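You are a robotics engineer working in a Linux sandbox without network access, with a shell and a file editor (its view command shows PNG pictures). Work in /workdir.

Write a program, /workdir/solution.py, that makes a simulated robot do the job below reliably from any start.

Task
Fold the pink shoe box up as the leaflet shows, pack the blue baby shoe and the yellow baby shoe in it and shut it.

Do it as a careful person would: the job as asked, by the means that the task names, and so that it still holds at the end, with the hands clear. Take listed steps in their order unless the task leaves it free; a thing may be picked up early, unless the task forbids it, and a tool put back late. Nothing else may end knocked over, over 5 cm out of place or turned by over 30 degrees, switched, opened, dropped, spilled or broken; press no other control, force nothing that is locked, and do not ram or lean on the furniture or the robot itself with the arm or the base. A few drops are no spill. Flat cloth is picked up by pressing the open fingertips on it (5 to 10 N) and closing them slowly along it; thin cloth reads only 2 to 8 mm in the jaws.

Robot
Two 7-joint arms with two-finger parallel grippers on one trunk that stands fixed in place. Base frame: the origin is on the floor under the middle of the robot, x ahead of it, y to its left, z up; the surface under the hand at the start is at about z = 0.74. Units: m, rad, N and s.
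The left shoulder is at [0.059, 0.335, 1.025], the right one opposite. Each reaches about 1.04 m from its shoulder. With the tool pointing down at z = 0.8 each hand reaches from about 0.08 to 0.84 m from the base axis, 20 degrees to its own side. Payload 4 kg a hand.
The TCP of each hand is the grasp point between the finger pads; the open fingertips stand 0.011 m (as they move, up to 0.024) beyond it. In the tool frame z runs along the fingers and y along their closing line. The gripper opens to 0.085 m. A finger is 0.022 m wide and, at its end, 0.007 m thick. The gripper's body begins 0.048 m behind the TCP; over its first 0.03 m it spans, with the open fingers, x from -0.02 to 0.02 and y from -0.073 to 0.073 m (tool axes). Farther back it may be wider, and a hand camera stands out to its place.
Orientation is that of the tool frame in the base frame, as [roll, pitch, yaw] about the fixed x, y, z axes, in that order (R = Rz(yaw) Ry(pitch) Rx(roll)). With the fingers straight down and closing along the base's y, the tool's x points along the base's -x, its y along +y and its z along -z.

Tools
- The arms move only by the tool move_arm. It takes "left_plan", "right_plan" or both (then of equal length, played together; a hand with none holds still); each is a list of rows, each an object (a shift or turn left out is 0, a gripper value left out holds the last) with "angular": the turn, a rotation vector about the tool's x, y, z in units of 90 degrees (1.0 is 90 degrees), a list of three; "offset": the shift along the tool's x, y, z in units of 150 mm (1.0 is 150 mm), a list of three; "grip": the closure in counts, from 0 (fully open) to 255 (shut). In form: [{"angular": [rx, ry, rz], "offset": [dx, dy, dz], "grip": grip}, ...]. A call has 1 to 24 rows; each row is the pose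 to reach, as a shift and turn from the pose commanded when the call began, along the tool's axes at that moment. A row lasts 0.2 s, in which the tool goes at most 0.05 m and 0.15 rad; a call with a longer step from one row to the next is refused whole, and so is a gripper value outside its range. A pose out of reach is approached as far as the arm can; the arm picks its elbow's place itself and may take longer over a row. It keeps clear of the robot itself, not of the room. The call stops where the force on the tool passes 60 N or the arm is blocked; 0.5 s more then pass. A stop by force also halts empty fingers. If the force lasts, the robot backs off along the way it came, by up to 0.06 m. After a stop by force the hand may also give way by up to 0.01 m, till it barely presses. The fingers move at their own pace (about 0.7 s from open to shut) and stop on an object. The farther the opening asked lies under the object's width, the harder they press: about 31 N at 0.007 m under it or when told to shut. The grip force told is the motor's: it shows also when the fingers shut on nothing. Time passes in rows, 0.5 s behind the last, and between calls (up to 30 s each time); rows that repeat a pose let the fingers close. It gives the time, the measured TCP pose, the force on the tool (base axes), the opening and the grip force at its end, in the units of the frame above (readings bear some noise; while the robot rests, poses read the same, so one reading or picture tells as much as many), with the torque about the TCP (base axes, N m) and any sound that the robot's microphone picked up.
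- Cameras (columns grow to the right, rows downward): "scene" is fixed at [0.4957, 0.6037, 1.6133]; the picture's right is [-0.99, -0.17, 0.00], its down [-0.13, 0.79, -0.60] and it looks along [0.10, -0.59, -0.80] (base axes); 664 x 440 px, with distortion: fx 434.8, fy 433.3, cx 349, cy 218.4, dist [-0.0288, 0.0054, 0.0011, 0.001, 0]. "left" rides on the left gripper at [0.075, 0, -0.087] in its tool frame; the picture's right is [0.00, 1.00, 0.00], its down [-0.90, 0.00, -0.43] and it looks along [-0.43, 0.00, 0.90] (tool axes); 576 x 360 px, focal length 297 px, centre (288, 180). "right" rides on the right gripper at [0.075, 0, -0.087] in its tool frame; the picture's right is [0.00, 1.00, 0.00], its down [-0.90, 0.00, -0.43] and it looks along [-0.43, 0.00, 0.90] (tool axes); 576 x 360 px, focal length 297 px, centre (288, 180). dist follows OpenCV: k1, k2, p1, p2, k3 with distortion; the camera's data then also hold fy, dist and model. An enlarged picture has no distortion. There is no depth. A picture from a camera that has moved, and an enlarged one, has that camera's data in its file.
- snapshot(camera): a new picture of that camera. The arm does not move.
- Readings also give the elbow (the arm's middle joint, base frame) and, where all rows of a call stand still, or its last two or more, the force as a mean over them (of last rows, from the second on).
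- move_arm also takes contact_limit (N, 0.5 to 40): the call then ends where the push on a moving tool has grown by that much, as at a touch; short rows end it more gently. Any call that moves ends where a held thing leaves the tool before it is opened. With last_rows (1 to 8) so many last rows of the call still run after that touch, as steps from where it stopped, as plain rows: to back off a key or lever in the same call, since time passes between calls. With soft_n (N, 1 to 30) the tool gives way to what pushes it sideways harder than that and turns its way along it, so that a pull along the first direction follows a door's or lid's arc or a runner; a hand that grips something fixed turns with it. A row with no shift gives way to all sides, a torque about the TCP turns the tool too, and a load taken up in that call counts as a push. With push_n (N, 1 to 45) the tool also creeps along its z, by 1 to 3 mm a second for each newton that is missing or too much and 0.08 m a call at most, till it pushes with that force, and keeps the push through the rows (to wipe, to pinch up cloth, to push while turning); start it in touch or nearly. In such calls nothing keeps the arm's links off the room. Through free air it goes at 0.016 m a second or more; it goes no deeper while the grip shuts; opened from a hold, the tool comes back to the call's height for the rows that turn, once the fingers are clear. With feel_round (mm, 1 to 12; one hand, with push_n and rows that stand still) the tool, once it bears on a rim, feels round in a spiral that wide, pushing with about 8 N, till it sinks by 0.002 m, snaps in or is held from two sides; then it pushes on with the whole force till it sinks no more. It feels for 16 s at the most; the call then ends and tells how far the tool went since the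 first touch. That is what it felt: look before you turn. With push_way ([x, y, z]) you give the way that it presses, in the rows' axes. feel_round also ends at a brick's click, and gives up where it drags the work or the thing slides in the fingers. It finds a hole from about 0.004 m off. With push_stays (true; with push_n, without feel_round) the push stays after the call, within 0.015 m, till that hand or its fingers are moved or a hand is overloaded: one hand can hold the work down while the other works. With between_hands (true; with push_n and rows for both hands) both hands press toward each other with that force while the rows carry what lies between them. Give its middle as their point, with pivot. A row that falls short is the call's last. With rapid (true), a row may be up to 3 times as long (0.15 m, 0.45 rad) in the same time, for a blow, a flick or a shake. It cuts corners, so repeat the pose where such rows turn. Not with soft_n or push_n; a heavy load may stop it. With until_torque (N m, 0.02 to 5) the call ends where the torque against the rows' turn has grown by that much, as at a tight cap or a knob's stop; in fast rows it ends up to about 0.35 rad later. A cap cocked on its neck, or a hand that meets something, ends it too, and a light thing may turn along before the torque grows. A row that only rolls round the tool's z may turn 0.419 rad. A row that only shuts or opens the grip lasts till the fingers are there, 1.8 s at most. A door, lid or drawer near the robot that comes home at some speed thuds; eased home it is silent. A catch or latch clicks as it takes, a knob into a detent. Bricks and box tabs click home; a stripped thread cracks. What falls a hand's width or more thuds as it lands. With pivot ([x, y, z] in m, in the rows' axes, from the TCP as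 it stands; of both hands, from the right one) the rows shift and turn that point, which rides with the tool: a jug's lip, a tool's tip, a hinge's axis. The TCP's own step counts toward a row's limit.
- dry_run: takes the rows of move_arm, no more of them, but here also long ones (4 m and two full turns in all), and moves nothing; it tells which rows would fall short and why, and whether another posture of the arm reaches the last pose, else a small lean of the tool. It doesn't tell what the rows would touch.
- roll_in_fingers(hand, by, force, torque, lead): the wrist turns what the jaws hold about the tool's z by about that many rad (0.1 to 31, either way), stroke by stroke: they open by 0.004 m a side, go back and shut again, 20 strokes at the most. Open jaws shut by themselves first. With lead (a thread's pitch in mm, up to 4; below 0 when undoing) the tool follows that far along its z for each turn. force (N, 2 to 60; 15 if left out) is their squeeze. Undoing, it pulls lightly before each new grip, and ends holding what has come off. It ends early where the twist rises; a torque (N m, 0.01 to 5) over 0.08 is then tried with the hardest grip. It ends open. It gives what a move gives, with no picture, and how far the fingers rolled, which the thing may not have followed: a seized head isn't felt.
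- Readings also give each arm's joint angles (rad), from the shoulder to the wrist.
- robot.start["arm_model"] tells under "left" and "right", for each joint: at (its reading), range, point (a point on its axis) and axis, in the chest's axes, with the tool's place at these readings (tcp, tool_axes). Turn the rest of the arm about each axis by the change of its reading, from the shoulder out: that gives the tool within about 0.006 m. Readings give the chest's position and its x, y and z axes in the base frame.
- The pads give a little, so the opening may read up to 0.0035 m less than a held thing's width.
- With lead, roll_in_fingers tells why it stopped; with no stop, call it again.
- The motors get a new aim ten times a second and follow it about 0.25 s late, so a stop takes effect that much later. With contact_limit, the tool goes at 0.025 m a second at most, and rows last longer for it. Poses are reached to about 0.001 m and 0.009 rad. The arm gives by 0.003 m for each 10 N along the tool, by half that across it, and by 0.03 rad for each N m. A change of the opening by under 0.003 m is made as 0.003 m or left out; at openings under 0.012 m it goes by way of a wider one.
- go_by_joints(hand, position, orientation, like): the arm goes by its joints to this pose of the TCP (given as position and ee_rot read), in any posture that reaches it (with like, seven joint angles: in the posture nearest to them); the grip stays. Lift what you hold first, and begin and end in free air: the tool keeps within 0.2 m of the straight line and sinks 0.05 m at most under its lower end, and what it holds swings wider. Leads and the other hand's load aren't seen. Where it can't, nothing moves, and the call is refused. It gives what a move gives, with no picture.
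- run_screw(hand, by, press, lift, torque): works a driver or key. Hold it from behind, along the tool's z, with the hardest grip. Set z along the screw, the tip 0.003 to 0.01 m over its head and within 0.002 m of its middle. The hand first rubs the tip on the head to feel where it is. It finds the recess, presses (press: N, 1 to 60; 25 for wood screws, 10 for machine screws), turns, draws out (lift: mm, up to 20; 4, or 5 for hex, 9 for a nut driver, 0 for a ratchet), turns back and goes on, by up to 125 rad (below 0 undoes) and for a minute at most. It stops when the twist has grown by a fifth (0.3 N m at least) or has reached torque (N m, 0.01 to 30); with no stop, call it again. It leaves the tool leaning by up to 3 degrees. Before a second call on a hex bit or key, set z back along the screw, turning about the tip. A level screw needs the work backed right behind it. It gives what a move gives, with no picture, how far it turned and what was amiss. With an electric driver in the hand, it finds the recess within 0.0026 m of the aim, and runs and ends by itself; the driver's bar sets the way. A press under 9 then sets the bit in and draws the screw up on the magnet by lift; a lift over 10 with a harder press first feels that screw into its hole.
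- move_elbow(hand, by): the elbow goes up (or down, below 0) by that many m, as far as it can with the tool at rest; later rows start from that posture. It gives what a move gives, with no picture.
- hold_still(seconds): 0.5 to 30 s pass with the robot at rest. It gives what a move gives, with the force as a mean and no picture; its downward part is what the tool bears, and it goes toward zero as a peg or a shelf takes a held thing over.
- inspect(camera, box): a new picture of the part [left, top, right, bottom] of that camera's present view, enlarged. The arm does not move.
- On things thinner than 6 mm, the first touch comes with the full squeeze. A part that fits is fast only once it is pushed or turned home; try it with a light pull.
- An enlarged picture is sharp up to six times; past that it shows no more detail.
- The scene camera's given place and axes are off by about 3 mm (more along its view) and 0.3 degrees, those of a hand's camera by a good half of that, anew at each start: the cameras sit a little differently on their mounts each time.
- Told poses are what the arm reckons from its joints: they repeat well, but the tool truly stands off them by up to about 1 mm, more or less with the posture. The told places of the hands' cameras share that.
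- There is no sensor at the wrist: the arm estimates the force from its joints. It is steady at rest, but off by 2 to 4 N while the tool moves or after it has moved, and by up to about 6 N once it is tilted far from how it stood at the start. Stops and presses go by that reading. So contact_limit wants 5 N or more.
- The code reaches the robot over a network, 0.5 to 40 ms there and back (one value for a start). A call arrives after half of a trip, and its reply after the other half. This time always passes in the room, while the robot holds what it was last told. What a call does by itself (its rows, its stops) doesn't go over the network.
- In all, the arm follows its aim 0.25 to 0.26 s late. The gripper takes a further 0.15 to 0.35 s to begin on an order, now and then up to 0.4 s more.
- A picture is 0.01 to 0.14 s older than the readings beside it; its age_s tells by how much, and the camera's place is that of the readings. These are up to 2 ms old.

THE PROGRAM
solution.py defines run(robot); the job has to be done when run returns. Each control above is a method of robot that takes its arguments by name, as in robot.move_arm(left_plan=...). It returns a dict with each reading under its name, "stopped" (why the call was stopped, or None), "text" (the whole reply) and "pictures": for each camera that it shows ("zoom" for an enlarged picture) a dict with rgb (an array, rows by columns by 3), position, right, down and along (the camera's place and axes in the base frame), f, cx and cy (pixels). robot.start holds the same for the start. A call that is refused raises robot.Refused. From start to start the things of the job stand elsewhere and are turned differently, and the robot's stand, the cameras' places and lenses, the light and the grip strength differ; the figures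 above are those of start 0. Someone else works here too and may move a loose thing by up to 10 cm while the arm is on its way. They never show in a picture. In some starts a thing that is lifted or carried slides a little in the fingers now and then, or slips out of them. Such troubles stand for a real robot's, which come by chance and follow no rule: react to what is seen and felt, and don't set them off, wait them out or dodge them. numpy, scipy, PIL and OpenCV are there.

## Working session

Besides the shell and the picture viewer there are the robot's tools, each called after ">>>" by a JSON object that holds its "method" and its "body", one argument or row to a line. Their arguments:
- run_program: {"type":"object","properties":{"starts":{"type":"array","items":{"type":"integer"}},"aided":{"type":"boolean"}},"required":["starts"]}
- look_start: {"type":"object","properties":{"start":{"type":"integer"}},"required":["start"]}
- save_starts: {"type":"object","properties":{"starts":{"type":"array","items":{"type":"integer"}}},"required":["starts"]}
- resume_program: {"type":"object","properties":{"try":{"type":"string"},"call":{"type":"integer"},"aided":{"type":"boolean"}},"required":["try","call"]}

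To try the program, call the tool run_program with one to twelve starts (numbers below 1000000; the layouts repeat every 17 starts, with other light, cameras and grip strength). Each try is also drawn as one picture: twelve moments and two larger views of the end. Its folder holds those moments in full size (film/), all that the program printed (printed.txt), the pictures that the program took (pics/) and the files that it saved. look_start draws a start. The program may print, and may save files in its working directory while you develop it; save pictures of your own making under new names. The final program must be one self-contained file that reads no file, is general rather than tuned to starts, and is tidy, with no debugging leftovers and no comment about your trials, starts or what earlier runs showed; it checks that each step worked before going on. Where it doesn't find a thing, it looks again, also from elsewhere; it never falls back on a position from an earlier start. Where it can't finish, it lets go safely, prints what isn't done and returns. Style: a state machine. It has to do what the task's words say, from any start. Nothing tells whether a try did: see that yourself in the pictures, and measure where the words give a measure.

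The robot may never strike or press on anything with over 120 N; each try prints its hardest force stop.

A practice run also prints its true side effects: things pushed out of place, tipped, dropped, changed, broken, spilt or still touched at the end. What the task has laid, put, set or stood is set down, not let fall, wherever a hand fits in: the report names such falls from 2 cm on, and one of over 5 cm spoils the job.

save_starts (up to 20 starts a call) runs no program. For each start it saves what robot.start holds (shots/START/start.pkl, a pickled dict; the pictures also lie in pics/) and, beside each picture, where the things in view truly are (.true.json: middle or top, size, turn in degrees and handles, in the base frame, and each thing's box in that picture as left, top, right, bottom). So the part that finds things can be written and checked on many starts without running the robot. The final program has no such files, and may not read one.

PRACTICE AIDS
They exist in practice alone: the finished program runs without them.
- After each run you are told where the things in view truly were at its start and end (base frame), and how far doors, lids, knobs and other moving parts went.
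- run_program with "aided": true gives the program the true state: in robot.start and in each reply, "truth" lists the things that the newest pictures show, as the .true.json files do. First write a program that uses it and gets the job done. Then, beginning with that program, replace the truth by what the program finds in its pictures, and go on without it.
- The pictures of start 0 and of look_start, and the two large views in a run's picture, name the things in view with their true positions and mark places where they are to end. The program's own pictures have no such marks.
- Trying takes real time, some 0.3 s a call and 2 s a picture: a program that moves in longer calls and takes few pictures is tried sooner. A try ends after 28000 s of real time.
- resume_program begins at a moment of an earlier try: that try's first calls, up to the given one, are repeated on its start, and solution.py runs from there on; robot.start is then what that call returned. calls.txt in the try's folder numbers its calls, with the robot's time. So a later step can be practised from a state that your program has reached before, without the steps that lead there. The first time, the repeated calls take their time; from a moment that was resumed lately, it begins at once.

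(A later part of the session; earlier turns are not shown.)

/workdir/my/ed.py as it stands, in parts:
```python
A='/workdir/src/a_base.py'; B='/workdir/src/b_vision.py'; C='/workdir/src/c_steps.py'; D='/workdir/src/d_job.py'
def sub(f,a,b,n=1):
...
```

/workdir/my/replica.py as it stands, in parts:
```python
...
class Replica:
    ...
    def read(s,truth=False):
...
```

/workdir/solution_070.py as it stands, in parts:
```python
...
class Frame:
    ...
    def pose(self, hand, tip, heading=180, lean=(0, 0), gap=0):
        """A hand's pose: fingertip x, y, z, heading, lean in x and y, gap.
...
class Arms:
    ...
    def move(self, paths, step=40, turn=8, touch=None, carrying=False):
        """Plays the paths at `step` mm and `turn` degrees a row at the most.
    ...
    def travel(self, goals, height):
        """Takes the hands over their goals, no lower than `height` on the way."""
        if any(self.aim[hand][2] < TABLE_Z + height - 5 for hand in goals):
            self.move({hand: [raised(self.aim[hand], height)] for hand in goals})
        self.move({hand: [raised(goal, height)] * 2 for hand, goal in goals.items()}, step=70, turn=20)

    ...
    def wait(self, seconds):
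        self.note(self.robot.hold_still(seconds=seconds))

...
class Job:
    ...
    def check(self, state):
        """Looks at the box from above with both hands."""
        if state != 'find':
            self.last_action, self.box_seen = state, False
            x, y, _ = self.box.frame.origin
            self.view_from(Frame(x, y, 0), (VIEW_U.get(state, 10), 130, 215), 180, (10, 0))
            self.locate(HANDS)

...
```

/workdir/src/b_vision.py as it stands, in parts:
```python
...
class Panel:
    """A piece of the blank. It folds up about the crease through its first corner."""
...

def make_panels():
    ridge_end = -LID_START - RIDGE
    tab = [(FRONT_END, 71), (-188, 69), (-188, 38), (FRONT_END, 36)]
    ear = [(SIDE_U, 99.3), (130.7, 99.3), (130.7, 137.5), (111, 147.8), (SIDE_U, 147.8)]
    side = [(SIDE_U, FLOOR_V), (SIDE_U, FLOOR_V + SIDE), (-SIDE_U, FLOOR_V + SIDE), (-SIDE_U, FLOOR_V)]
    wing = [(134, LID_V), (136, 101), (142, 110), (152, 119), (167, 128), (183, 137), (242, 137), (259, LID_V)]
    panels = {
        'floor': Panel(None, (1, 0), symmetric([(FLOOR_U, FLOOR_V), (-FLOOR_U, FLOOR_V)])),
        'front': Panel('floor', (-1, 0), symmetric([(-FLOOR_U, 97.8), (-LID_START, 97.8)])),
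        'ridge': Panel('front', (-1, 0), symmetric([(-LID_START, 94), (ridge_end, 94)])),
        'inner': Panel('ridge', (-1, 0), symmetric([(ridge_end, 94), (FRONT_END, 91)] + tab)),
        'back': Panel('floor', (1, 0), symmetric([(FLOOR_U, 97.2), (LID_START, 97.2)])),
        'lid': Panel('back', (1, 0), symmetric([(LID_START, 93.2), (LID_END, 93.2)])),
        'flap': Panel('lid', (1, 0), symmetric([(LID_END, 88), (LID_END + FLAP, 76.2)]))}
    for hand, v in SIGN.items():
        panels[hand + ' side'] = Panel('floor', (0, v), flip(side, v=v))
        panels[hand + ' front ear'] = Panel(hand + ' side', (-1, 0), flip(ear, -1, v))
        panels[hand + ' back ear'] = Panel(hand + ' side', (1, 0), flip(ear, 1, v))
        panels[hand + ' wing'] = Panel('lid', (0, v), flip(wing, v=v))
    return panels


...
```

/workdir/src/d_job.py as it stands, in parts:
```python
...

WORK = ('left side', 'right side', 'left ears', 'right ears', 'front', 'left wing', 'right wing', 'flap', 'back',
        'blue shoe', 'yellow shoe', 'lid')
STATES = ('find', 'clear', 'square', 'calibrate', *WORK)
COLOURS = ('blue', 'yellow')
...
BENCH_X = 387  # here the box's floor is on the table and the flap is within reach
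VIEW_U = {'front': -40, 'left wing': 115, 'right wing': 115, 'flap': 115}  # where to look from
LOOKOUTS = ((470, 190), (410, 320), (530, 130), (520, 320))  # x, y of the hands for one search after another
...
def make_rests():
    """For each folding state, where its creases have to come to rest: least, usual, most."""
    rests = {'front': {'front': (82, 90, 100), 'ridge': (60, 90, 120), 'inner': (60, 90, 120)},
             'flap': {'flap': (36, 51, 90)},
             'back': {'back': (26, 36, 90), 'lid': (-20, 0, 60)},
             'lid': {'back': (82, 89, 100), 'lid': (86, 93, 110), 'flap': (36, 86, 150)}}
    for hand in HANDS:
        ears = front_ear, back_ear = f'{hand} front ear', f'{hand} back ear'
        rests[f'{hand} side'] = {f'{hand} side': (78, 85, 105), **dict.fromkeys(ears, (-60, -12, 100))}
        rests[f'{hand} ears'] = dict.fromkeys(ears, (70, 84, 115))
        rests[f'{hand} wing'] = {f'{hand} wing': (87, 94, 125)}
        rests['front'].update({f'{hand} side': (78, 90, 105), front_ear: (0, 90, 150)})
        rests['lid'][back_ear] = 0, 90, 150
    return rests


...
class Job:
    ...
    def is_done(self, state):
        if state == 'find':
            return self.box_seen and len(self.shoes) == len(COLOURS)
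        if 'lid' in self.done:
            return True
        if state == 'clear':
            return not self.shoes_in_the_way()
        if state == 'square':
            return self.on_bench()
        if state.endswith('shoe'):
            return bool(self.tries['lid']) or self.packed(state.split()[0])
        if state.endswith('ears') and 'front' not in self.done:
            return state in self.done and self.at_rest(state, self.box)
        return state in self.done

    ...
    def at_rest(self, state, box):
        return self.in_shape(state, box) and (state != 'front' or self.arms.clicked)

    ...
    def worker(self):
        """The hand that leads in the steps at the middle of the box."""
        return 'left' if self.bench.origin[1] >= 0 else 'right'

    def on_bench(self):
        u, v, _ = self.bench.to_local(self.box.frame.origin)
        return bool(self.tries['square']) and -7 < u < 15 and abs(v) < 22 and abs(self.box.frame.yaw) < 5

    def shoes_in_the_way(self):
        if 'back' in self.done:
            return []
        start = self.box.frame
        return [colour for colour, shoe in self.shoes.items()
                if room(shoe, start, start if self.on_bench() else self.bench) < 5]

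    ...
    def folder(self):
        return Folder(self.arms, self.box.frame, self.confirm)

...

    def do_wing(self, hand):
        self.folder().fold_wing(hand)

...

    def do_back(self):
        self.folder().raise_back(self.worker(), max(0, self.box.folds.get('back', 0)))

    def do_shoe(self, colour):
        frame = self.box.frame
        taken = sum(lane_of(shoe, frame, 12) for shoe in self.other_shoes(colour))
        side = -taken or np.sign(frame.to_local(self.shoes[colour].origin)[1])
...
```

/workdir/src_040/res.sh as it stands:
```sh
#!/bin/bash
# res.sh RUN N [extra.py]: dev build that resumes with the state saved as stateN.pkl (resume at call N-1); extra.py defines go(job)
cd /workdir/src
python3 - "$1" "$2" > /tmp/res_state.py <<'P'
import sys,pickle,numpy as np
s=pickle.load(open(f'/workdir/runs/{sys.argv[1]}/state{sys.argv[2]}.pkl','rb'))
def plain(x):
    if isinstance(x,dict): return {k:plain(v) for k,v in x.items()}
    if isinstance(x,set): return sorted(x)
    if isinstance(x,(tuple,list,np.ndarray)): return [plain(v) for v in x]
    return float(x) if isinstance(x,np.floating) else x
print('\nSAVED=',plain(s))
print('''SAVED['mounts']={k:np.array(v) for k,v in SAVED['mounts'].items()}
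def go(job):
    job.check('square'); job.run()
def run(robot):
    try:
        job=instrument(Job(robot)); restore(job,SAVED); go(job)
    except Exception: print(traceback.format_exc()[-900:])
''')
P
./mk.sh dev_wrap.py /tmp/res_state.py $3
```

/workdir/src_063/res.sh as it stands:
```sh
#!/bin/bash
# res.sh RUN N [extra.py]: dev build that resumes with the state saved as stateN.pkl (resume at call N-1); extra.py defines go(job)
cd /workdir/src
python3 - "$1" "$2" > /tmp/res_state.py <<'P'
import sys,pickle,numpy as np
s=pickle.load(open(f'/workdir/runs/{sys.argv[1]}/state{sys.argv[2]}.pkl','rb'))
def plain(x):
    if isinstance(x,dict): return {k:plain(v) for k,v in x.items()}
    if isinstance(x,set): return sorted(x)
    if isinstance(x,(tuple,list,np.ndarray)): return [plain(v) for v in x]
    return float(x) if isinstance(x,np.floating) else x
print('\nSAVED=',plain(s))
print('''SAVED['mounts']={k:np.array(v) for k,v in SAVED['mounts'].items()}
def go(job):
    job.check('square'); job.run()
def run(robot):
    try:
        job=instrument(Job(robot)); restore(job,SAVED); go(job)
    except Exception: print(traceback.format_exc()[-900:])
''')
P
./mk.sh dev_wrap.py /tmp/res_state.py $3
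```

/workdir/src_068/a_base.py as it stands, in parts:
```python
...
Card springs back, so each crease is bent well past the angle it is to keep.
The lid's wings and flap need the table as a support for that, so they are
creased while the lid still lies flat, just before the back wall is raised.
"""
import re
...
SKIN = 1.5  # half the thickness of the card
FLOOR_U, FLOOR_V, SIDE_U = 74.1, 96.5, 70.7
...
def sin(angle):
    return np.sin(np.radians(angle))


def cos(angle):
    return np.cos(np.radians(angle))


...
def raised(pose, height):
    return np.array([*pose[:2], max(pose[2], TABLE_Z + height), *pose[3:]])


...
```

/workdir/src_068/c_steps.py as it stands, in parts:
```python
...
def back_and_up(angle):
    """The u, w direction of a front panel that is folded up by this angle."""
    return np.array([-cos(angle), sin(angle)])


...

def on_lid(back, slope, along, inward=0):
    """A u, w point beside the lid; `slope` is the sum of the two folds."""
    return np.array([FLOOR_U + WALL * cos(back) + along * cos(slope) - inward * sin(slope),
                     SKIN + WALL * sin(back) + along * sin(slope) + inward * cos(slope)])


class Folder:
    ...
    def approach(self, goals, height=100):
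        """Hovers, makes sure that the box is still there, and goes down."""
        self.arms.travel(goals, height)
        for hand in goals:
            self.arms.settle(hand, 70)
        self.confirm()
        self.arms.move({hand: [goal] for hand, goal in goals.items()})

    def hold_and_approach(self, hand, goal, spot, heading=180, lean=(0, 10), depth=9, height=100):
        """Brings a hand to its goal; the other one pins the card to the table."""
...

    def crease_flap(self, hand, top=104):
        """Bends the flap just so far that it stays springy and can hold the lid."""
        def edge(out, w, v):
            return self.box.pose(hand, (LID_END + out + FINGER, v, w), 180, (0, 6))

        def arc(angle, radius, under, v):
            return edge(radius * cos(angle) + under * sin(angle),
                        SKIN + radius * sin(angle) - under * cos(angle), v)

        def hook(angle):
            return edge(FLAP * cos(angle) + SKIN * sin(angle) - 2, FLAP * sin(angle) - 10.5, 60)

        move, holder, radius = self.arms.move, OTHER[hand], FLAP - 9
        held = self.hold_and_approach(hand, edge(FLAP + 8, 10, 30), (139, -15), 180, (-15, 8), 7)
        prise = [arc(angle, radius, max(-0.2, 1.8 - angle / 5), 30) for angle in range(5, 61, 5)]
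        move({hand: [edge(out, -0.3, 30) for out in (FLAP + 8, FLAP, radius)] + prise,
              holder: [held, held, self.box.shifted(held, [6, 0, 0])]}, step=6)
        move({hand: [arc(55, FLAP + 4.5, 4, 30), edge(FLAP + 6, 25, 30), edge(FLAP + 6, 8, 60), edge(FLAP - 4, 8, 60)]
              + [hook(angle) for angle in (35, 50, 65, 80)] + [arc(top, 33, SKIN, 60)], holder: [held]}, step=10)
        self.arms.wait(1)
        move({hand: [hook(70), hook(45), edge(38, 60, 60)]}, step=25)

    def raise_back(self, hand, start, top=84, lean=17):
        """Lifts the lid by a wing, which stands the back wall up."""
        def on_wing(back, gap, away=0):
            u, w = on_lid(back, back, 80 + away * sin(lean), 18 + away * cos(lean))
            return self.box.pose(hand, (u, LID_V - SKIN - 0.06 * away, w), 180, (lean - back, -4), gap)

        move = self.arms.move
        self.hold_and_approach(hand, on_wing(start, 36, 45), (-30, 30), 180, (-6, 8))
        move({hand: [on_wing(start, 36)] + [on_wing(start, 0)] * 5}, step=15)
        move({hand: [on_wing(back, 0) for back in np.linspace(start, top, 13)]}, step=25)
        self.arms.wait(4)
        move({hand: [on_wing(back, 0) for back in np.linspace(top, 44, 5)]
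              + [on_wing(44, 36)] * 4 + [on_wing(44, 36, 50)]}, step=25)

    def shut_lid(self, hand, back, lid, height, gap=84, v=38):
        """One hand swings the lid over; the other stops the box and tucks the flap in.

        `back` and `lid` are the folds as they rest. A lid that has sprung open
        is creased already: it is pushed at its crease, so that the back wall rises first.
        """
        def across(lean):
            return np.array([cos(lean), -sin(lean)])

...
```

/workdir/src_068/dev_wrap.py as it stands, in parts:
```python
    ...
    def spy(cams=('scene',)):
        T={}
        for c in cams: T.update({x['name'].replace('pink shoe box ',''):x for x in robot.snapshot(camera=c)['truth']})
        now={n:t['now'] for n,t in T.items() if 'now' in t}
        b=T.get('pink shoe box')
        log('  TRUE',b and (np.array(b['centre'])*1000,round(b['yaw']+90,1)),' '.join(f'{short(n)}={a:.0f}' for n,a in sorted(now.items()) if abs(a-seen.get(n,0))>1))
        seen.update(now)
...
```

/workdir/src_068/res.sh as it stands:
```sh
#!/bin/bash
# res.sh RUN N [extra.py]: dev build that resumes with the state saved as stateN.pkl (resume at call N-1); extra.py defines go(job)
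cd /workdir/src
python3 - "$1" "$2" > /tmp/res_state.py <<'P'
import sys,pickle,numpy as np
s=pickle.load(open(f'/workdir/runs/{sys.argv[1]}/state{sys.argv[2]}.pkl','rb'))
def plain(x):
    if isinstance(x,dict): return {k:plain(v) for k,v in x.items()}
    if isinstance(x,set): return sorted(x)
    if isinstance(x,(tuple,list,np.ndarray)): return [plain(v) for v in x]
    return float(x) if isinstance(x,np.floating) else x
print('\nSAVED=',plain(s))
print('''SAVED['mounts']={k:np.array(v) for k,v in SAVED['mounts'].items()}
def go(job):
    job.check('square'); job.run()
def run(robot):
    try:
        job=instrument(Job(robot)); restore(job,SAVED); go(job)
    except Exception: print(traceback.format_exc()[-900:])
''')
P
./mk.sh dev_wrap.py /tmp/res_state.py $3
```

View /workdir/my/leaf.png

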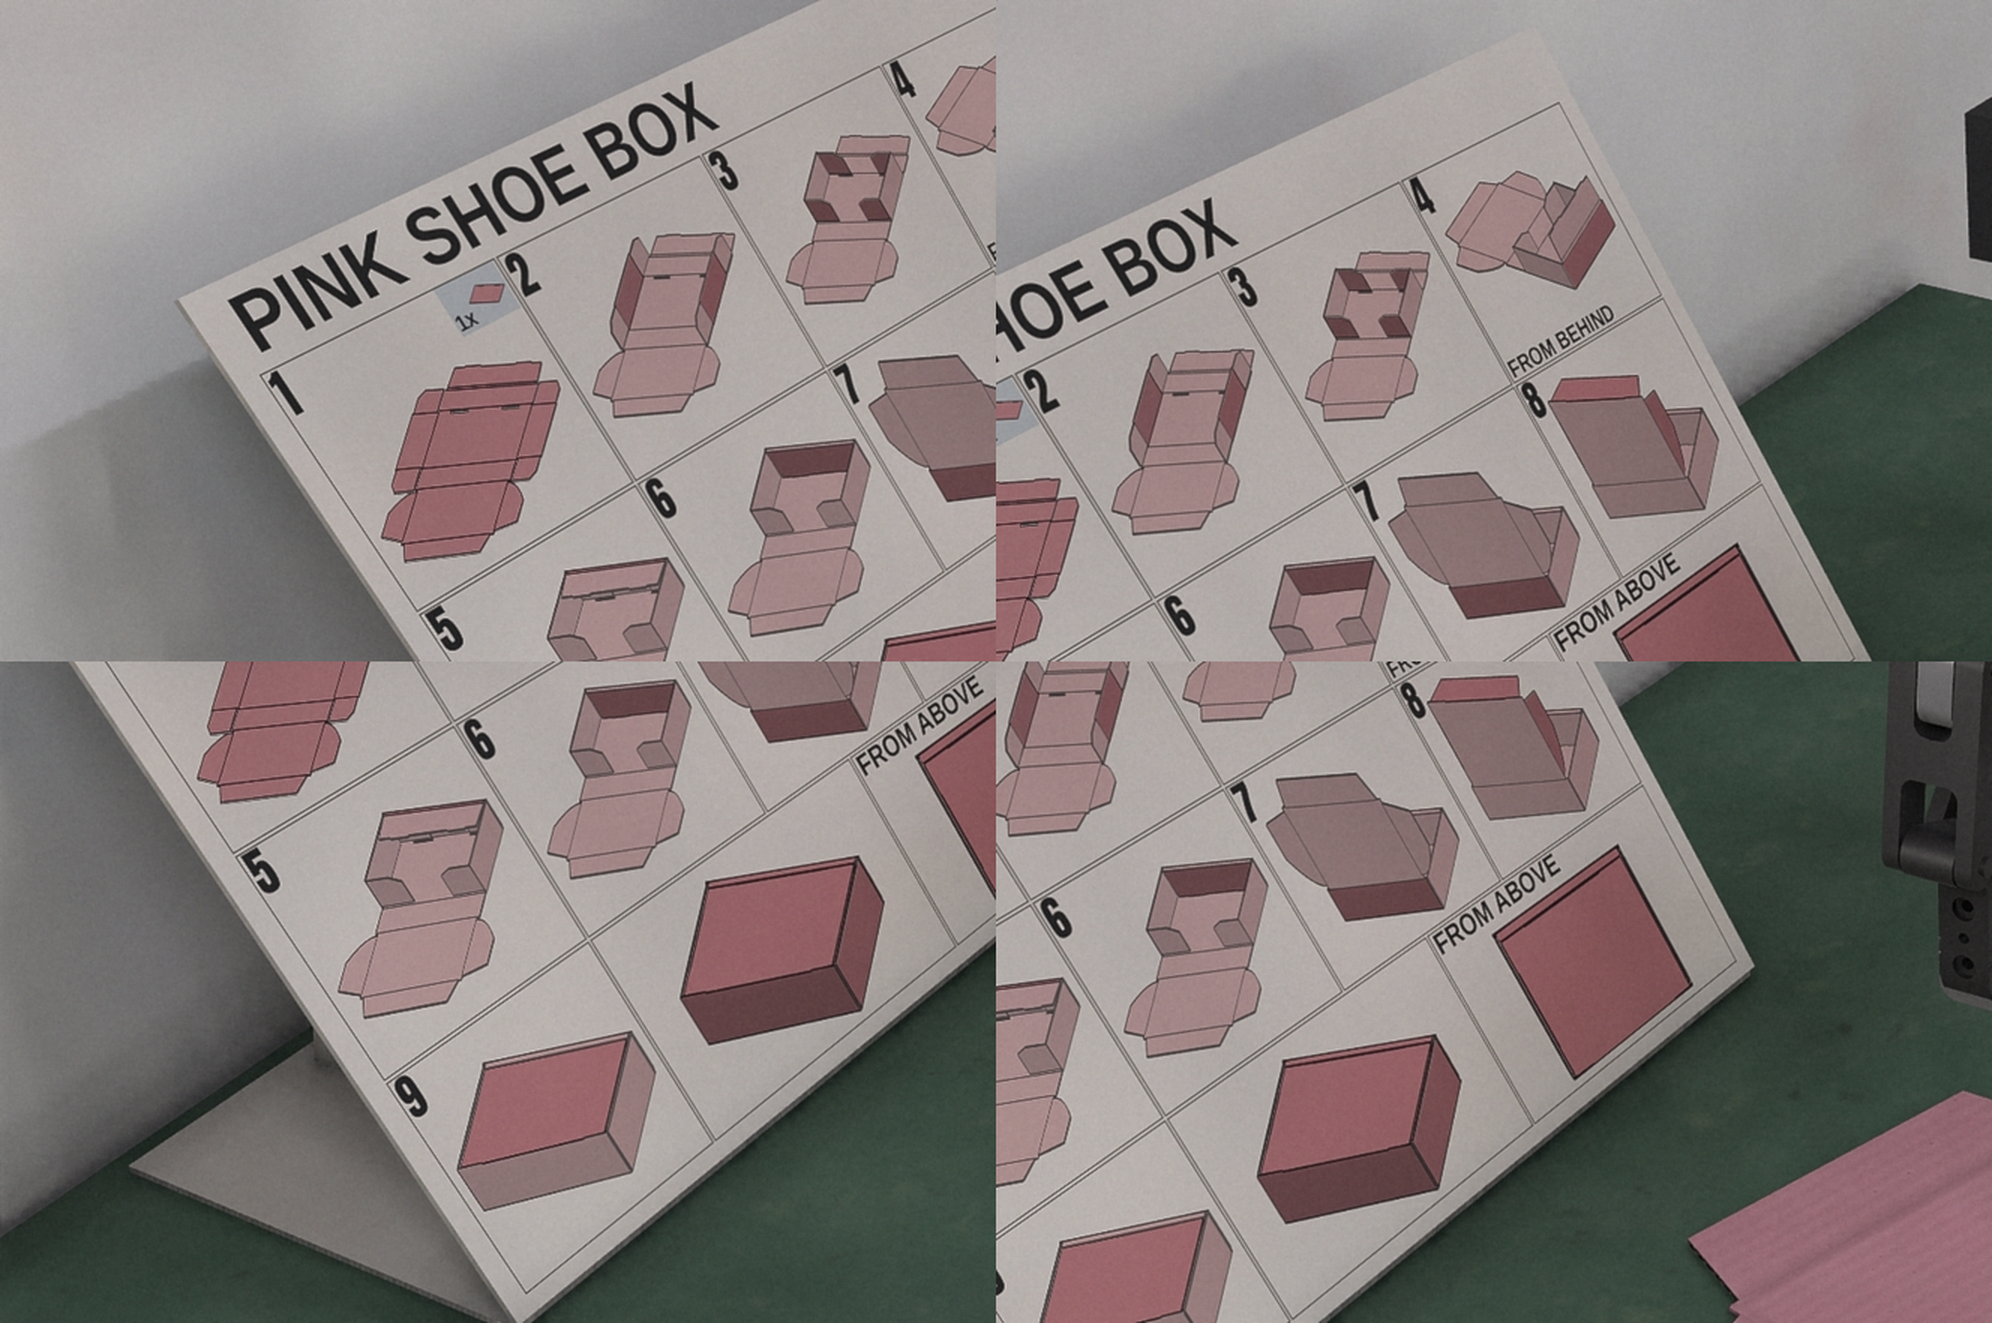

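```bash
cd /workdir; rm -rf src_070; cp -r src src_070
awk '/STATE front/{f=1} /STATE back/{f=0} f' runs/063_start63/log.txt | grep -vE 'LOOK' | sed 's/ j \[.*//' | cut -c1-135 | head -50; cat src/xlib.py
cat > src/x7.py <<'E'
def go(job):
    job.check('square'); arms=job.arms; f=job.box.frame; job.spy(('scene','left','right'))
    P=lambda u,w: f.pose('left',(u,0,w),180,(0,10))
    arms.travel({'left':P(140,70),'right':f.pose('right',(0,200,200))},195)
    arms.move({'left':[P(140,70)]})
    for u,w in ((144,45),(148,35),(152,25),(156,15),(158,6),(158,-5)):
        arms.move({'left':[P(u,w)]*3},step=7); job.spy(('right',))
    arms.wait(14); job.spy(('scene','right'))
    for u,w in ((158,6),(156,15),(152,25),(144,45),(140,70)):
        arms.move({'left':[P(u,w)]*3},step=7); job.spy(('right',))
    arms.wait(5); job.spy(('scene','right'))
E
src/res.sh 056_start59 70 x7.py
```

```text
STATE front v 15 n 129 t 246.5 seen True ok True [391.1   3.1] -0.5 LS=90 LFE=90 RS=90 RFE=90 front=90 ridge=94 inner=90 b[ 59 313  72]
130 251.1 l q [610.3 157.  840.  269.5   0.    0.    0. ] give [0.1 0.1 0.2] w 0.0 F [-0.5  0.  -1.9]
130 251.1 r q [548.8 -38.1 840.  179.5  -0.1 -10.    0. ] give [-0.5 -0.3 -0.8] w 0.0 F [ 0.1  0.3 -4.7]
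133 252.3 l q [610.3 157.  750.  269.5   0.    0.    0. ] give [ 0.  -0.1 -0. ] w 0.0 F [0.9 1.5 1.2]
133 252.3 r q [548.8 -38.1 754.  179.5  -0.1 -10.    0. ] give [-0.2 -0.   0. ] w 0.0 F [-2.5  2.   0.3]
134 253.6 r q [548.8 -38.1 727.  179.5  -0.1 -10.    0. ] give [ 0.5  0.  15.4] w 0.0 F [-8.1 -4.7 25.2]
135 257.9 l q [610.1 122.  773.4 269.5   0.    0.    0. ] give [1.1 4.7 2.4] w 0.0 F [2.1 7.4 1.4]
135 257.9 r q [548.8 -38.1 727.  179.5  -0.1 -10.    0. ] give [ 1.2  0.1 15.4] w 0.0 F [-7.  -4.6 24. ]
136 261.4 l q [610.1 130.6 757.5 269.5   0.3  35.    0. ] give [-0.5  0.5  0. ] w 0.0 F [ 0.1  1.7 -0.9]
137 264.1 l q [609.7  68.8 749.4 269.5   0.1  15.7   0. ] give [ 0.4 -1.2  1.9] w 0.0 F [-1.5  1.7  2.5]
139 272.2 l q [610.  117.1 768.8 269.5   0.3  35.    0. ] give [ 0.6 -0.5  1. ] w 0.0 F [ 0.5 -0.6 -2.1]
140 273.6 l q [610.  117.1 865.  269.5   0.3  35.    0. ] give [ 1.2 -0.1  0.2] w 0.0 F [-1.5 -1.4 -1.7]
140 273.6 r q [548.8 -38.1 865.  179.5  -0.1 -10.    0. ] give [-0.3 -0.7 -0.3] w 0.0 F [-1.4  1.3 -3.6]
141 275.5 l q [506.1 133.1 955.  180.   10.    0.    0. ] give [ 1.1 -0.2  0.8] w 0.0 F [-0.9 -1.1  0.1]
141 275.5 r q [ 506.1 -126.9  955.   180.    10.     0.     0. ] give [-0.3 -0.3  0.5] w 0.0 F [-0.9  2.4 -2.3]
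STATE left wing v 17 n 143 t 275.5 seen True ok True [391.7   4.8] -1.1 LW=95 b[ 56 312  79] y[  65 -321  -82] mis [0.0, 0.0] agr 10482
144 278.1 r q [ 606.6 -155.2  840.    88.9    0.     0.     0. ] give [ 0.3  0.4 -0.2] w 0.0 F [-0.5  1.4 -1.4]
144 278.1 l q [550.5  41.6 840.  178.9   0.2  10.    0. ] give [0.4 0.3 0.2] w 0.0 F [-1.3  0.4  0.3]
148 283.6 r q [ 606.6 -155.2  750.    88.9    0.     0.     0. ] give [ 0.3  0.3 -0.1] w 0.0 F [-0.3 -1.3 -0.9]
148 283.6 l q [550.5  41.6 754.  178.9   0.2  10.    0. ] give [ 0.2 -0.4  0.3] w 0.0 F [ 0.8  0.5 -0.7]
149 284.9 l q [550.5  41.6 727.  178.9   0.2  10.    0. ] give [ 0.6  0.2 15.6] w 0.0 F [-6.6  6.4 25.8]
150 289.2 r q [ 607.3 -120.2  773.4   88.9    0.     0.     0. ] give [ 0.6 -4.2  0.8] w 0.0 F [ 1.6 -4.8  0.6]
150 289.2 l q [550.5  41.6 727.  178.9   0.2  10.    0. ] give [ 1.7  0.2 15.7] w 0.0 F [-5.6  6.5 26. ]
151 291.9 r q [ 607.1 -128.7  757.5   88.9   -0.7  -35.     0. ] give [-0.7 -0.   0.2] w 0.0 F [-0.4 -0.7 -6.7]
152 294.6 r q [608.4 -67.  749.4  88.9  -0.3 -15.7   0. ] give [0.  0.6 2.7] w 0.0 F [ 1.2 -0.8  1.6]
154 302.2 r q [ 607.4 -115.2  768.8   88.9   -0.7  -35.     0. ] give [-1.  -0.5  0.3] w 0.0 F [-1.   3.  -1.4]
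155 304.2 l q [550.5  41.6 865.  178.9   0.2  10.    0. ] give [-0.3 -0.5 -0.5] w 0.0 F [-0.3 -0.4 -1.7]
155 304.2 r q [ 607.4 -115.2  865.    88.9   -0.7  -35.     0. ] give [-0.5  0.  -0.3] w 0.0 F [ 0.1  3.5 -4.2]
156 306.2 l q [506.7 134.8 955.  180.   10.    0.    0. ] give [-0.1 -0.  -0.4] w 0.0 F [ 0.7 -0.5 -0.6]
156 306.2 r q [ 506.7 -125.2  955.   180.    10.     0.     0. ] give [ 0.6 -0.3  0.7] w 0.0 F [ 1.2  2.1 -2.7]
STATE right wing v 19 n 158 t 306.2 seen True ok True [393.7   2.7] -0.3 RW=95 b[ 58 314  78] y[  59 -320  -83] mis [0.0, 0.0] agr 1027
159 309.4 l q [722.1  30.9 840.  179.7   0.    6.    0. ] give [0.5 0.1 0. ] w 0.0 F [-0.9  1.3 -1.3]
159 309.4 r q [532.8  17.  840.  179.7 -15.   -7.9   0. ] give [-0.4  0.2 -0.1] w 0.0 F [-1.1 -1.1 -0.8]
162 311.3 l q [722.1  30.9 750.  179.7   0.    6.    0. ] give [-0.2  0.1 -0.1] w 0.0 F [ 0.   1.7 -0.5]
162 311.3 r q [532.8  17.  754.  179.7 -15.   -7.9   0. ] give [-0.3  0.5  0. ] w 0.0 F [ 0.  -1.  -1.9]
163 312.4 r q [532.8  17.  733.  179.7 -15.   -7.9   0. ] give [ 0.8 -0.1 12.1] w 0.0 F [-1.9 -4.4 19.3]
164 316.8 l q [687.2  31.1 772.3 179.7   0.    6.    0. ] give [6.4 3.6 6.8] w 0.0 F [7.4 3.4 5.3]
164 316.8 r q [538.8  16.9 733.  179.7 -15.   -7.9   0. ] give [-5.8  1.7 11.8] w 0.0 F [-10.9  -5.4  21.2]
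165 321.1 l q [663.2  61.2 773.9 179.7   0.    6.    0. ] give [ 1.4 -0.2  2.1] w 0.0 F [ 3.8  0.  -1. ]
165 321.1 r q [532.8  17.  733.  179.7 -15.   -7.9   0. ] give [ 0.3  1.8 12. ] w 0.0 F [-1.7 -2.2 17.8]
167 324.6 l q [707.8  61.  800.  179.7   0.    6.    0. ] give [ 0.3  0.6 -0.2] w 0.0 F [-1.  -0.7 -1.5]
168 326.1 l q [707.8  61.  865.  179.7   0.    6.    0. ] give [ 0.2 -0.3 -0.3] w 0.0 F [-0.7  0.4  0.4]
168 326.1 r q [532.8  17.  865.  179.7 -15.   -7.9   0. ] give [ 0.2 -0.1  0.3] w 0.0 F [-0.2  1.7 -3.9]
169 327.7 l q [508.7 132.7 955.  180.   10.    0.    0. ] give [-0.3 -0.2 -0.8] w 0.0 F [ 0.5 -0.9 -0.4]
169 327.7 r q [ 508.7 -127.3  955.   180.    10.     0.     0. ] give [-0.3 -0.1  0.3] w 0.0 F [ 1.9  1.3 -0.8]
STATE flap v 21 n 171 t 327.7 seen True ok True [393.3   3.2] 0.5 flap=48 b[ 63 312  77] y[  55 -320  -84] mis [0.0, 0.0] agr 103281
172 331.0 l q [612.8  92.7 840.  180.5  17.   -3.9  36. ] give [ 0.  -0.1  1.2] w 36.4 F [-0.7 -0.4 -0.3]
172 331.0 r q [363.5 -27.1 840.  180.5  -5.9  -8.1   0. ] give [-0.8  0.1  0.5] w 0.0 F [-0.7 -0.1 -2.2]
175 332.1 l q [612.8  92.7 802.5 180.5  17.   -3.9  36. ] give [-0.3 -0.5 -0.1] w 36.4 F [-0.3 -1.   0.5]
175 332.1 r q [363.5 -27.1 754.  180.5  -5.9  -8.1   0. ] give [ 0.4  0.2 -0.4] w 0.0 F [-1.5  2.2  0.3]

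def fine(job,start=0,stop=999,split=True):
    """prints true front angles after every waypoint"""
    arms=job.arms; mv=arms.move; robot=job.robot; SPY[0]=False; hand=job.worker(); n=[0]; on=[False]
    def tell():
        T={x['name'].replace('pink shoe box ',''):x for x in robot.snapshot(camera='scene')['truth']}
        g=lambda k:T[k]['now'] if k in T else float('nan')
        b=np.array(T['pink shoe box']['centre'])*1000 if 'pink shoe box' in T else job.box.frame.origin
        a=arms.actual(hand); u,v,w=job.box.frame.to_local(a[:3]); gv=arms.give(hand)
        with open('fine.txt','a') as f: print(f"{n[0]} tip {u:.1f} {w:.1f} gap {arms.width(hand):.0f} give {gv[0]:.1f} {gv[2]:.1f} | box {b[0]-job.box.frame.origin[0]:.0f} FW {g('front wall'):.0f} WT {g('wall top'):.0f} IW {g('inner wall'):.0f} ears {g('left front ear'):.0f} {g('right front ear'):.0f}"+(' click' if arms.clicked else ''),file=f)
    def split_move(paths,**k):
        if arms.aim[hand][2]<TABLE_Z+20: on[0]=True
        if not on[0]: return mv(paths,**k)
        n[0]+=1
        if n[0]>stop: raise Trouble('end')
        if split and n[0]>=start and (split is True or n[0] in split):
            for i in range(max(map(len,paths.values()))):
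                r=mv({h:[p[min(i,len(p)-1)]] for h,p in paths.items()},**k); tell()
        else:
            r=mv(paths,**k)
            if n[0]>=start: tell()
        return r
    arms.move=split_move
```

>>> {"method": "resume_program", "body": {
  "try": "056_start59",
  "call": 214,
  "aided": true
}}

```text
start 59: the program ran to its end; ended at 388 s after 50 calls; force stops 0; side effects: none; picture: runs/071_start59/film.png
truly, at the start (base frame, m): pink shoe box middle [0.397, -0.03, 0.741], turned -109.0 degrees; blue baby shoe middle [0.396, 0.256, 0.755], turned 73.0 degrees; pink shoe box inside top [0.399, -0.031, 0.743], turned -109.0 degrees; yellow baby shoe middle [0.401, -0.305, 0.755], turned 74.0 degrees; pink shoe box right lid wing middle [0.548, -0.203, 0.741], turned to 0.0 degrees (shut 90.0, open 0.0); pink shoe box right back ear middle [0.45, -0.18, 0.741], turned to 0.0 degrees (shut 90.0, open 0.0); pink shoe box left side middle [0.438, 0.086, 0.741], turned to 0.0 degrees (shut 90.0, open 0.0); pink shoe box right side middle [0.356, -0.147, 0.741], turned to 0.0 degrees (shut 90.0, open 0.0); pink shoe box lid middle [0.582, -0.096, 0.741], turned to 0.0 degrees (shut 90.0, open 0.0); pink shoe box back wall middle [0.492, -0.064, 0.741], turned to -0.0 degrees (shut 90.0, open 0.0); pink shoe box left back ear middle [0.532, 0.052, 0.741], turned to 0.0 degrees (shut 90.0, open 0.0); pink shoe box left front ear middle [0.344, 0.119, 0.741], turned to -0.0 degrees (shut 90.0, open 0.0); pink shoe box lid flap middle [0.668, -0.126, 0.741], turned to 0.0 degrees (shut 90.0, open 0.0); pink shoe box left lid wing middle [0.623, 0.009, 0.741], turned to 0.0 degrees (shut 90.0, open 0.0); pink shoe box right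 front ear middle [0.262, -0.113, 0.741], turned to -0.0 degrees (shut 90.0, open 0.0); duster middle [0.514, 0.505, 0.759], its own corners [[0.583, 0.55, 0.741], [0.562, 0.476, 0.758], [0.424, 0.454, 0.741], [0.427, 0.537, 0.751]], 24% lying open
truly, at the end (base frame, m): pink shoe box middle [0.402, -0.019, 0.781], turned -91.0 degrees; blue baby shoe middle [0.396, 0.256, 0.755], turned 73.0 degrees; pink shoe box inside top [0.404, -0.019, 0.781], turned -91.0 degrees; yellow baby shoe middle [0.401, -0.305, 0.755], turned 74.0 degrees; pink shoe box back wall middle [0.491, -0.02, 0.741], turned to 32.3 degrees (shut 90.0, open 0.0); pink shoe box lid middle [0.587, -0.022, 0.742], turned to -0.0 degrees (shut 90.0, open 0.0); pink shoe box left back ear middle [0.48, 0.048, 0.764], turned to 84.2 degrees (shut 90.0, open 0.0); pink shoe box right back ear middle [0.477, -0.088, 0.765], turned to 84.2 degrees (shut 90.0, open 0.0); pink shoe box left lid wing middle [0.592, 0.069, 0.762], turned to 94.2 degrees (shut 90.0, open 0.0); pink shoe box right lid wing middle [0.588, -0.113, 0.762], turned to 93.6 degrees (shut 90.0, open 0.0); pink shoe box left side middle [0.418, 0.078, 0.804], turned to 89.2 degrees (shut 90.0, open 0.0); pink shoe box right side middle [0.414, -0.116, 0.804], turned to 89.2 degrees (shut 90.0, open 0.0); pink shoe box lid flap middle [0.67, -0.023, 0.759], turned to 50.2 degrees (shut 90.0, open 0.0); pink shoe box wall top middle [0.37, -0.018, 0.864], turned to 89.9 degrees (shut 90.0, open 0.0); pink shoe box inner wall middle [0.359, -0.018, 0.84], turned to 89.3 degrees (shut 90.0, open 0.0); pink shoe box front wall middle [0.353, -0.018, 0.843], turned to 89.5 degrees (shut 90.0, open 0.0)
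truly, parts that move: pink shoe box right lid wing turns from 90 (shut) to 0 (open) degrees: 0 at the start, 0 to 93.6 on the way, 93.6 at the end; pink shoe box right back ear turns from 90 (shut) to 0 (open) degrees: 0 at the start, 0 to 84.9 on the way, 84.2 at the end; pink shoe box left side turns from 90 (shut) to 0 (open) degrees: 0 at the start, 0 to 89.2 on the way, 89.2 at the end; pink shoe box right side turns from 90 (shut) to 0 (open) degrees: 0 at the start, 0 to 89.2 on the way, 89.2 at the end; pink shoe box lid turns from 90 (shut) to 0 (open) degrees: 0 at the start, -0.2 to 0.2 on the way, -0 at the end; pink shoe box back wall turns from 90 (shut) to 0 (open) degrees: -0 at the start, -0 to 36.3 on the way, 32.3 at the end; pink shoe box left back ear turns from 90 (shut) to 0 (open) degrees: 0 at the start, 0 to 84.9 on the way, 84.2 at the end; pink shoe box left front ear turns from 90 (shut) to 0 (open) degrees: -0 at the start, -0 to -0 on the way, -0 at the end
```

```bash
cd /workdir; grep -vE 'LOOK' runs/071_start59/log.txt | sed 's/ j \[.*//' | cut -c1-150 | grep -v 'TRUE.*) $' | tail -32
```

```text
2 347.7 l q [400.3 111.  955.  180.   10.    0.    0. ] give [ 0.6 -0.3 -0.7] w 0.0 F [-2.7  1.6  0. ]
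2 347.7 r q [ 400.3 -149.   955.   180.    10.     0.     0. ] give [ 0.1  0.1 -0.6] w 0.0 F [-0.6  0.5 -0.1]
  TRUE (array([390., -18., 741.]), -1.0) BW=36 FW=90 IW=89 LBE=85 LLW=94 LS=89 LF=50 RBE=85 RLW=94 RS=89 WT=90
STATE square v 1 n 5 t 347.7 seen True ok False [390.5 -18.9] -1.1 LS=90 LFE=90 LBE=86 RS=89 RFE=90 RBE=84 front=90 ridge=88 inner=88 LW=96 RW=93 flap
9 349.8 l q [530.4 -21.5 935.  178.9   0.2  10.    0. ] give [ 0.5 -0.3 -1.2] w 0.0 F [-0.7  0.3  0.2]
9 349.8 r q [ 386.7 -218.8  940.   178.9    0.     0.     0. ] give [-0.9 -0.3 -0.2] w 0.0 F [-0.1  1.   1.6]
11 351.3 l q [530.4 -21.5 810.  178.9   0.2  10.    0. ] give [ 0.3 -0.2 -0.6] w 0.0 F [-0.8  0.2  0.5]
13 353.0 l q [534.4 -21.5 785.  178.9   0.2  10.    0. ] give [ 0.2 -0.5 -0.5] w 0.0 F [0.7 0.  0.2]
  TRUE (array([390., -18., 749.]), -1.0) BW=32
16 354.4 l q [538.4 -21.6 775.  178.9   0.2  10.    0. ] give [-0.3 -0.3 -0.7] w 0.0 F [-0.9  0.   0.6]
19 355.8 l q [542.4 -21.7 765.  178.9   0.2  10.    0. ] give [ 0.5 -0.6 -0.2] w 0.0 F [-1.8 -2.   1.3]
  TRUE (array([394., -18., 766.]), -1.0) RFE=90
22 357.1 l q [546.4 -21.8 755.  178.9   0.2  10.    0. ] give [ 0.1 -0.7 -0.4] w 0.0 F [ 0.6 -0.9 -0.3]
25 358.5 l q [548.4 -21.8 746.  178.9   0.2  10.    0. ] give [ 0.7 -0.7 -0.5] w 0.0 F [-0.6  0.6  0.9]
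28 359.8 l q [548.4 -21.8 735.  178.9   0.2  10.    0. ] give [ 1.  -0.8  8.2] w 0.0 F [-3.7  3.1 14.2]
34 375.7 l q [548.4 -21.8 746.  178.9   0.2  10.    0. ] give [ 0.2 -0.9 -0.4] w 0.0 F [ 0.2 -1.   0. ]
37 377.1 l q [546.4 -21.8 755.  178.9   0.2  10.    0. ] give [ 0.2 -1.  -0.5] w 0.0 F [-1.7 -0.3 -0.7]
40 378.4 l q [542.4 -21.7 765.  178.9   0.2  10.    0. ] give [ 0.5 -1.  -0.7] w 0.0 F [-0.2  0.8 -0.7]
43 380.2 l q [534.4 -21.5 785.  178.9   0.2  10.    0. ] give [ 0.8 -0.8 -0.5] w 0.0 F [-1.2  0.   1.1]
46 382.0 l q [530.4 -21.5 810.  178.9   0.2  10.    0. ] give [ 0.4 -0.8 -0.1] w 0.0 F [-1.1 -1.5 -0.2]
```

View /workdir/runs/071_start59/film.png

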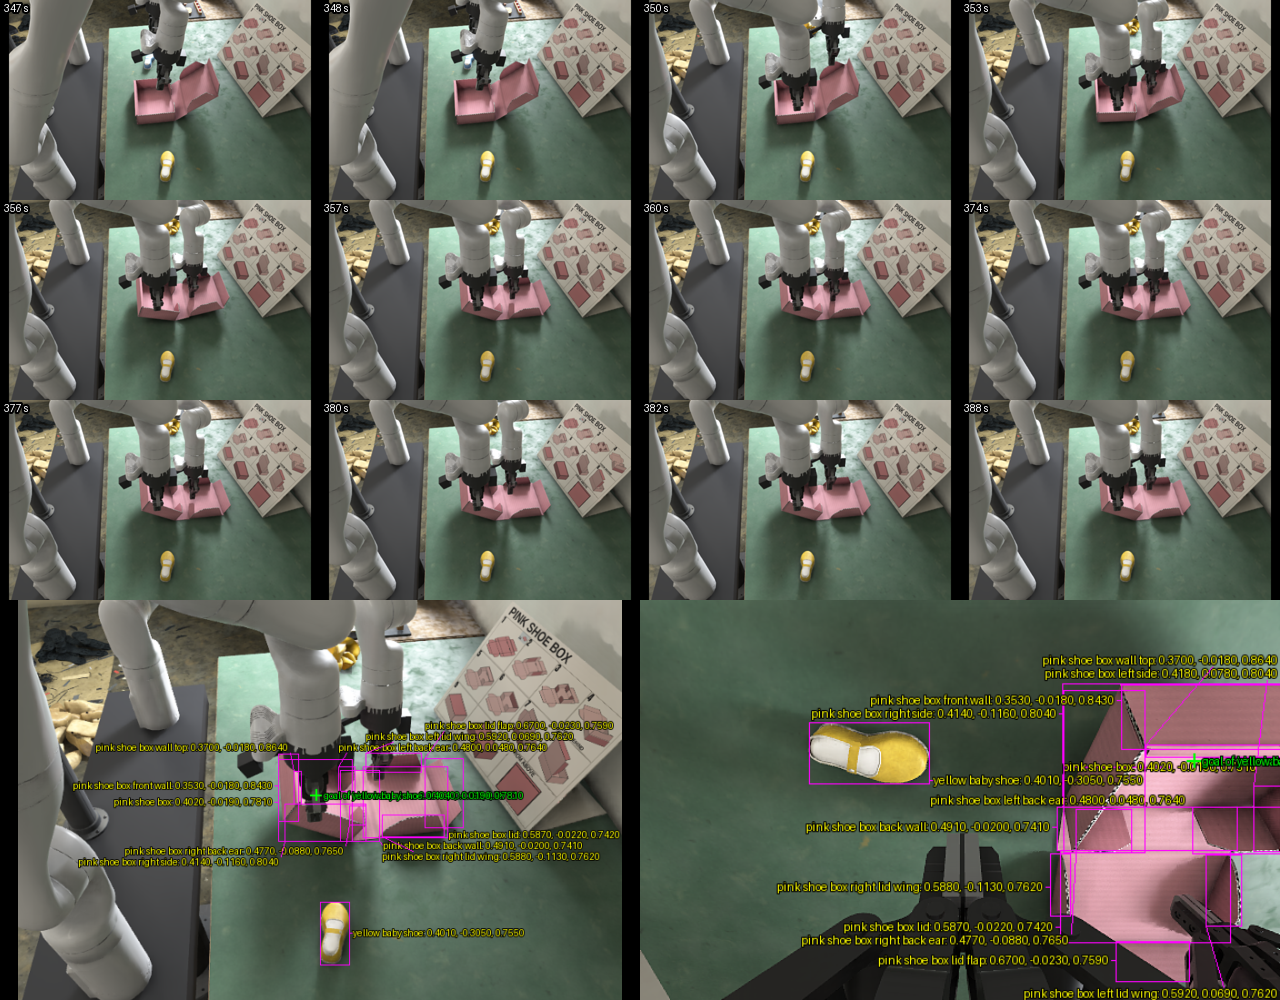

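```bash
cd /workdir; python3 - <<'E'
import re
def sub(f,a,b):
    s=open(f).read(); assert s.count(a)==1,(f,a,s.count(a)); open(f,'w').write(s.replace(a,b))
sub('src/a_base.py','''The lid's wings and flap need the table as a support for that, so they are
creased while the lid still lies flat, just before the back wall is raised.
''','''The folds are made in the leaflet's order. The lid's wings and flap need the
table as a support, so the back wall is folded by swinging the tray up while
the lid stays down; once they are folded too, the box is rocked upright.
''')
sub('src/b_vision.py',"""'floor': Panel(None, (1, 0),""","""'floor': Panel(None, (-1, 0),""")
sub('src/b_vision.py',"""'back': Panel('floor', (1, 0),""","""'back': Panel(None, (1, 0),""")
sub('src/b_vision.py','''def make_panels():
''','''def make_panels():
    """The floor and the back wall share a crease; the fold of each is its angle to the table."""
''')
s=open('src/c_steps.py').read()
a=s.index('    def raise_back('); b=s.index('    def shut_lid(')
s=s[:a]+'''    def stand_up(self, hand, tilt):
        """Presses the tray down, so that the box rocks back onto its floor."""
        def over_floor(tilt, up):
            u, w = on_tray(tilt, 55, up)
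            return self.box.pose(hand, (u, 20, w), 180, (tilt / 2, 0))

        self.approach({hand: over_floor(tilt, 25)}, 150)
        self.arms.move({hand: [over_floor(angle, 4) for angle in np.linspace(tilt, 0, 5)]}, step=5)

'''+s[b:]
a=s.index('    def crease_flap(')
s=s[:a]+'''    def fold_back(self, hand, start, top=88, rest=44):
        """Grips a side and swings the tray up toward the back wall, which stays on the table with the lid."""
        def on_side(tilt, gap, away=0, lean=-42):
            u, w = on_tray(tilt, 50 - away * sin(lean), 33 + away * cos(lean))
            return self.box.pose(hand, (u, FLOOR_V, w), 180, (tilt + lean, 0), gap)

        move = self.arms.move
        self.hold_and_approach(hand, on_side(start, 36, 45, -10), (200, 45), 180, (22, 12), 6, 125)
        move({hand: [on_side(start, 36, 45)]})
        move({hand: [on_side(start, 36)] + [on_side(start, 0)] * 5}, step=15)
        move({hand: [on_side(tilt, 0) for tilt in np.linspace(start, top, 13)]}, step=25)
        self.arms.wait(6)
        move({hand: [on_side(tilt, 0) for tilt in np.linspace(top, rest, 7)]
              + [on_side(rest, 36)] * 4 + [on_side(rest, 36, 50)]}, step=25)

'''+s[a:]
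s=s.replace('''def on_lid(back,''','''def on_tray(tilt, along, up):
    """A u, w point over the floor, `along` from the back crease, with the floor tipped up by `tilt`."""
    return [FLOOR_U, SKIN] + along * back_and_up(tilt) + up * back_and_up(tilt + 90)


def on_lid(back,''')
open('src/c_steps.py','w').write(s)
f='src/d_job.py'
sub(f,"""'front', 'left wing', 'right wing', 'flap', 'back',""","""'front', 'back', 'left wing', 'right wing', 'flap',""")
sub(f,"""STATES = ('find', 'clear',""","""STATES = ('find', 'stand', 'clear',""")
sub(f,"""VIEW_U = {'front': -40, 'left wing'""","""VIEW_U = {'front': -40, 'back': 115, 'left wing'""")
sub(f,"""    rests = {'front': {""","""    either_way = {'floor': (-20, 36, 90), 'back': (-20, 0, 90)}
    rests = {'front': {""")
sub(f,"""             'flap': {'flap': (36, 51, 90)},
             'back': {'back': (26, 36, 90), 'lid': (-20, 0, 60)},
""","""             'back': {'floor': (28, 36, 90), 'back': (-10, 0, 10)},
             'flap': {'flap': (36, 51, 90), **either_way},
             'stand': {'floor': (-10, 0, 10), 'back': (0, 36, 90), 'lid': (-20, 0, 60)},
""")
sub(f,"""{f'{hand} wing': (87, 94, 125)}""","""{f'{hand} wing': (87, 94, 125), **either_way}""")
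sub(f,"""        if state == 'clear':
""","""        if state == 'stand':
            return self.box.folds.get('floor', 0) < 10 or self.on_bench() and 'flap' not in self.done
        if state == 'back':
            return 'flap' in self.done or self.at_rest(state, self.box)
        if state == 'clear':
""")
sub(f,"""        if 'back' in self.done:
            return []""","""        if 'flap' in self.done:
            return []""")
sub(f,"""    def do_back(self):
        self.folder().raise_back(self.worker(), max(0, self.box.folds.get('back', 0)))
""","""    def do_stand(self):
        self.folder().stand_up(self.worker(), self.box.folds['floor'])
""")
sub(f,"""    def do_wing(self, hand):
""","""    def do_back(self):
        folds = self.box.folds
        self.folder().fold_back(self.worker(), max(0, folds.get('floor', 0) + folds.get('back', 0)))

    def do_wing(self, hand):
""")
E
grep STATE runs/063_start63/log.txt | cut -c1-70; grep -c . runs/063_start63/calls.txt; for r in runs/063_*; do echo $r $(grep 'STATE front' $r/log.txt | cut -c1-80); done
```

```text
STATE find v 1 n 6 t 2.6 seen True ok False [543.7  54.8] -3.7  b[-107
STATE square v 3 n 20 t 32.4 seen True ok False [391.8   2.9] -0.1  b[
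STATE calibrate v 5 n 26 t 36.8 seen True ok True [390.3   1.5] -0.2  
STATE left side v 7 n 42 t 68.3 seen True ok True [390.5   1.3] -0.0 L
STATE right side v 9 n 58 t 102.6 seen True ok True [390.6   2. ] -0.4
STATE left ears v 11 n 77 t 139.4 seen True ok True [391.3   1.7] -0.3
STATE right ears v 13 n 96 t 174.8 seen True ok True [391.2   1.8] -0.
STATE front v 15 n 129 t 246.5 seen True ok True [391.1   3.1] -0.5 LS
STATE left wing v 17 n 143 t 275.5 seen True ok True [391.7   4.8] -1.
STATE right wing v 19 n 158 t 306.2 seen True ok True [393.7   2.7] -0
STATE flap v 21 n 171 t 327.7 seen True ok True [393.3   3.2] 0.5 flap
STATE back v 23 n 185 t 353.4 seen True ok True [393.7   3.4] 0.3 RBE=
STATE blue shoe v 25 n 198 t 374.3 seen True ok False [393.8   3.5] 0.
STATE yellow shoe v 27 n 211 t 393.2 seen True ok False [393.8   3.4] 
STATE lid v 29 n 233 t 437.5 seen True ok True [392.6   2.1] 1.2 LBE=9
232
runs/063_start63 STATE front v 15 n 129 t 246.5 seen True ok True [391.1 3.1] -0.5 LS=90 LFE=90
runs/063_start64 STATE front v 19 n 153 t 292.6 seen True ok True [390.5 -32.7] -0.5 LS=90 LFE=90
runs/063_start65 STATE front v 15 n 132 t 251.4 seen True ok True [389.4 31.8] 0.3 LS=90 LFE=90
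runs/063_start66 STATE front v 15 n 126 t 234.3 seen True ok True [392.3 22.5] 0.6 LS=90 LFE=90
runs/063_start67 STATE front v 17 n 142 t 281.7 seen True ok True [393.1 -33.2] 0.0 LS=90 LFE=90
runs/063_start68 STATE front v 15 n 126 t 243.9 seen True ok True [390.1 0.5] -0.3 LS=90 LFE=90
runs/063_start69 STATE front v 15 n 125 t 245.7 seen True ok True [396.3 2.3] 0.0 LS=90 LFE=90
runs/063_start70 STATE front v 15 n 126 t 243.0 seen True ok True [387.9 -28.5] -0.4 LS=90 LFE=90
runs/063_start71 STATE front v 15 n 127 t 247.7 seen True ok True [395.9 3. ] -1.1 LS=90 LFE=90
```

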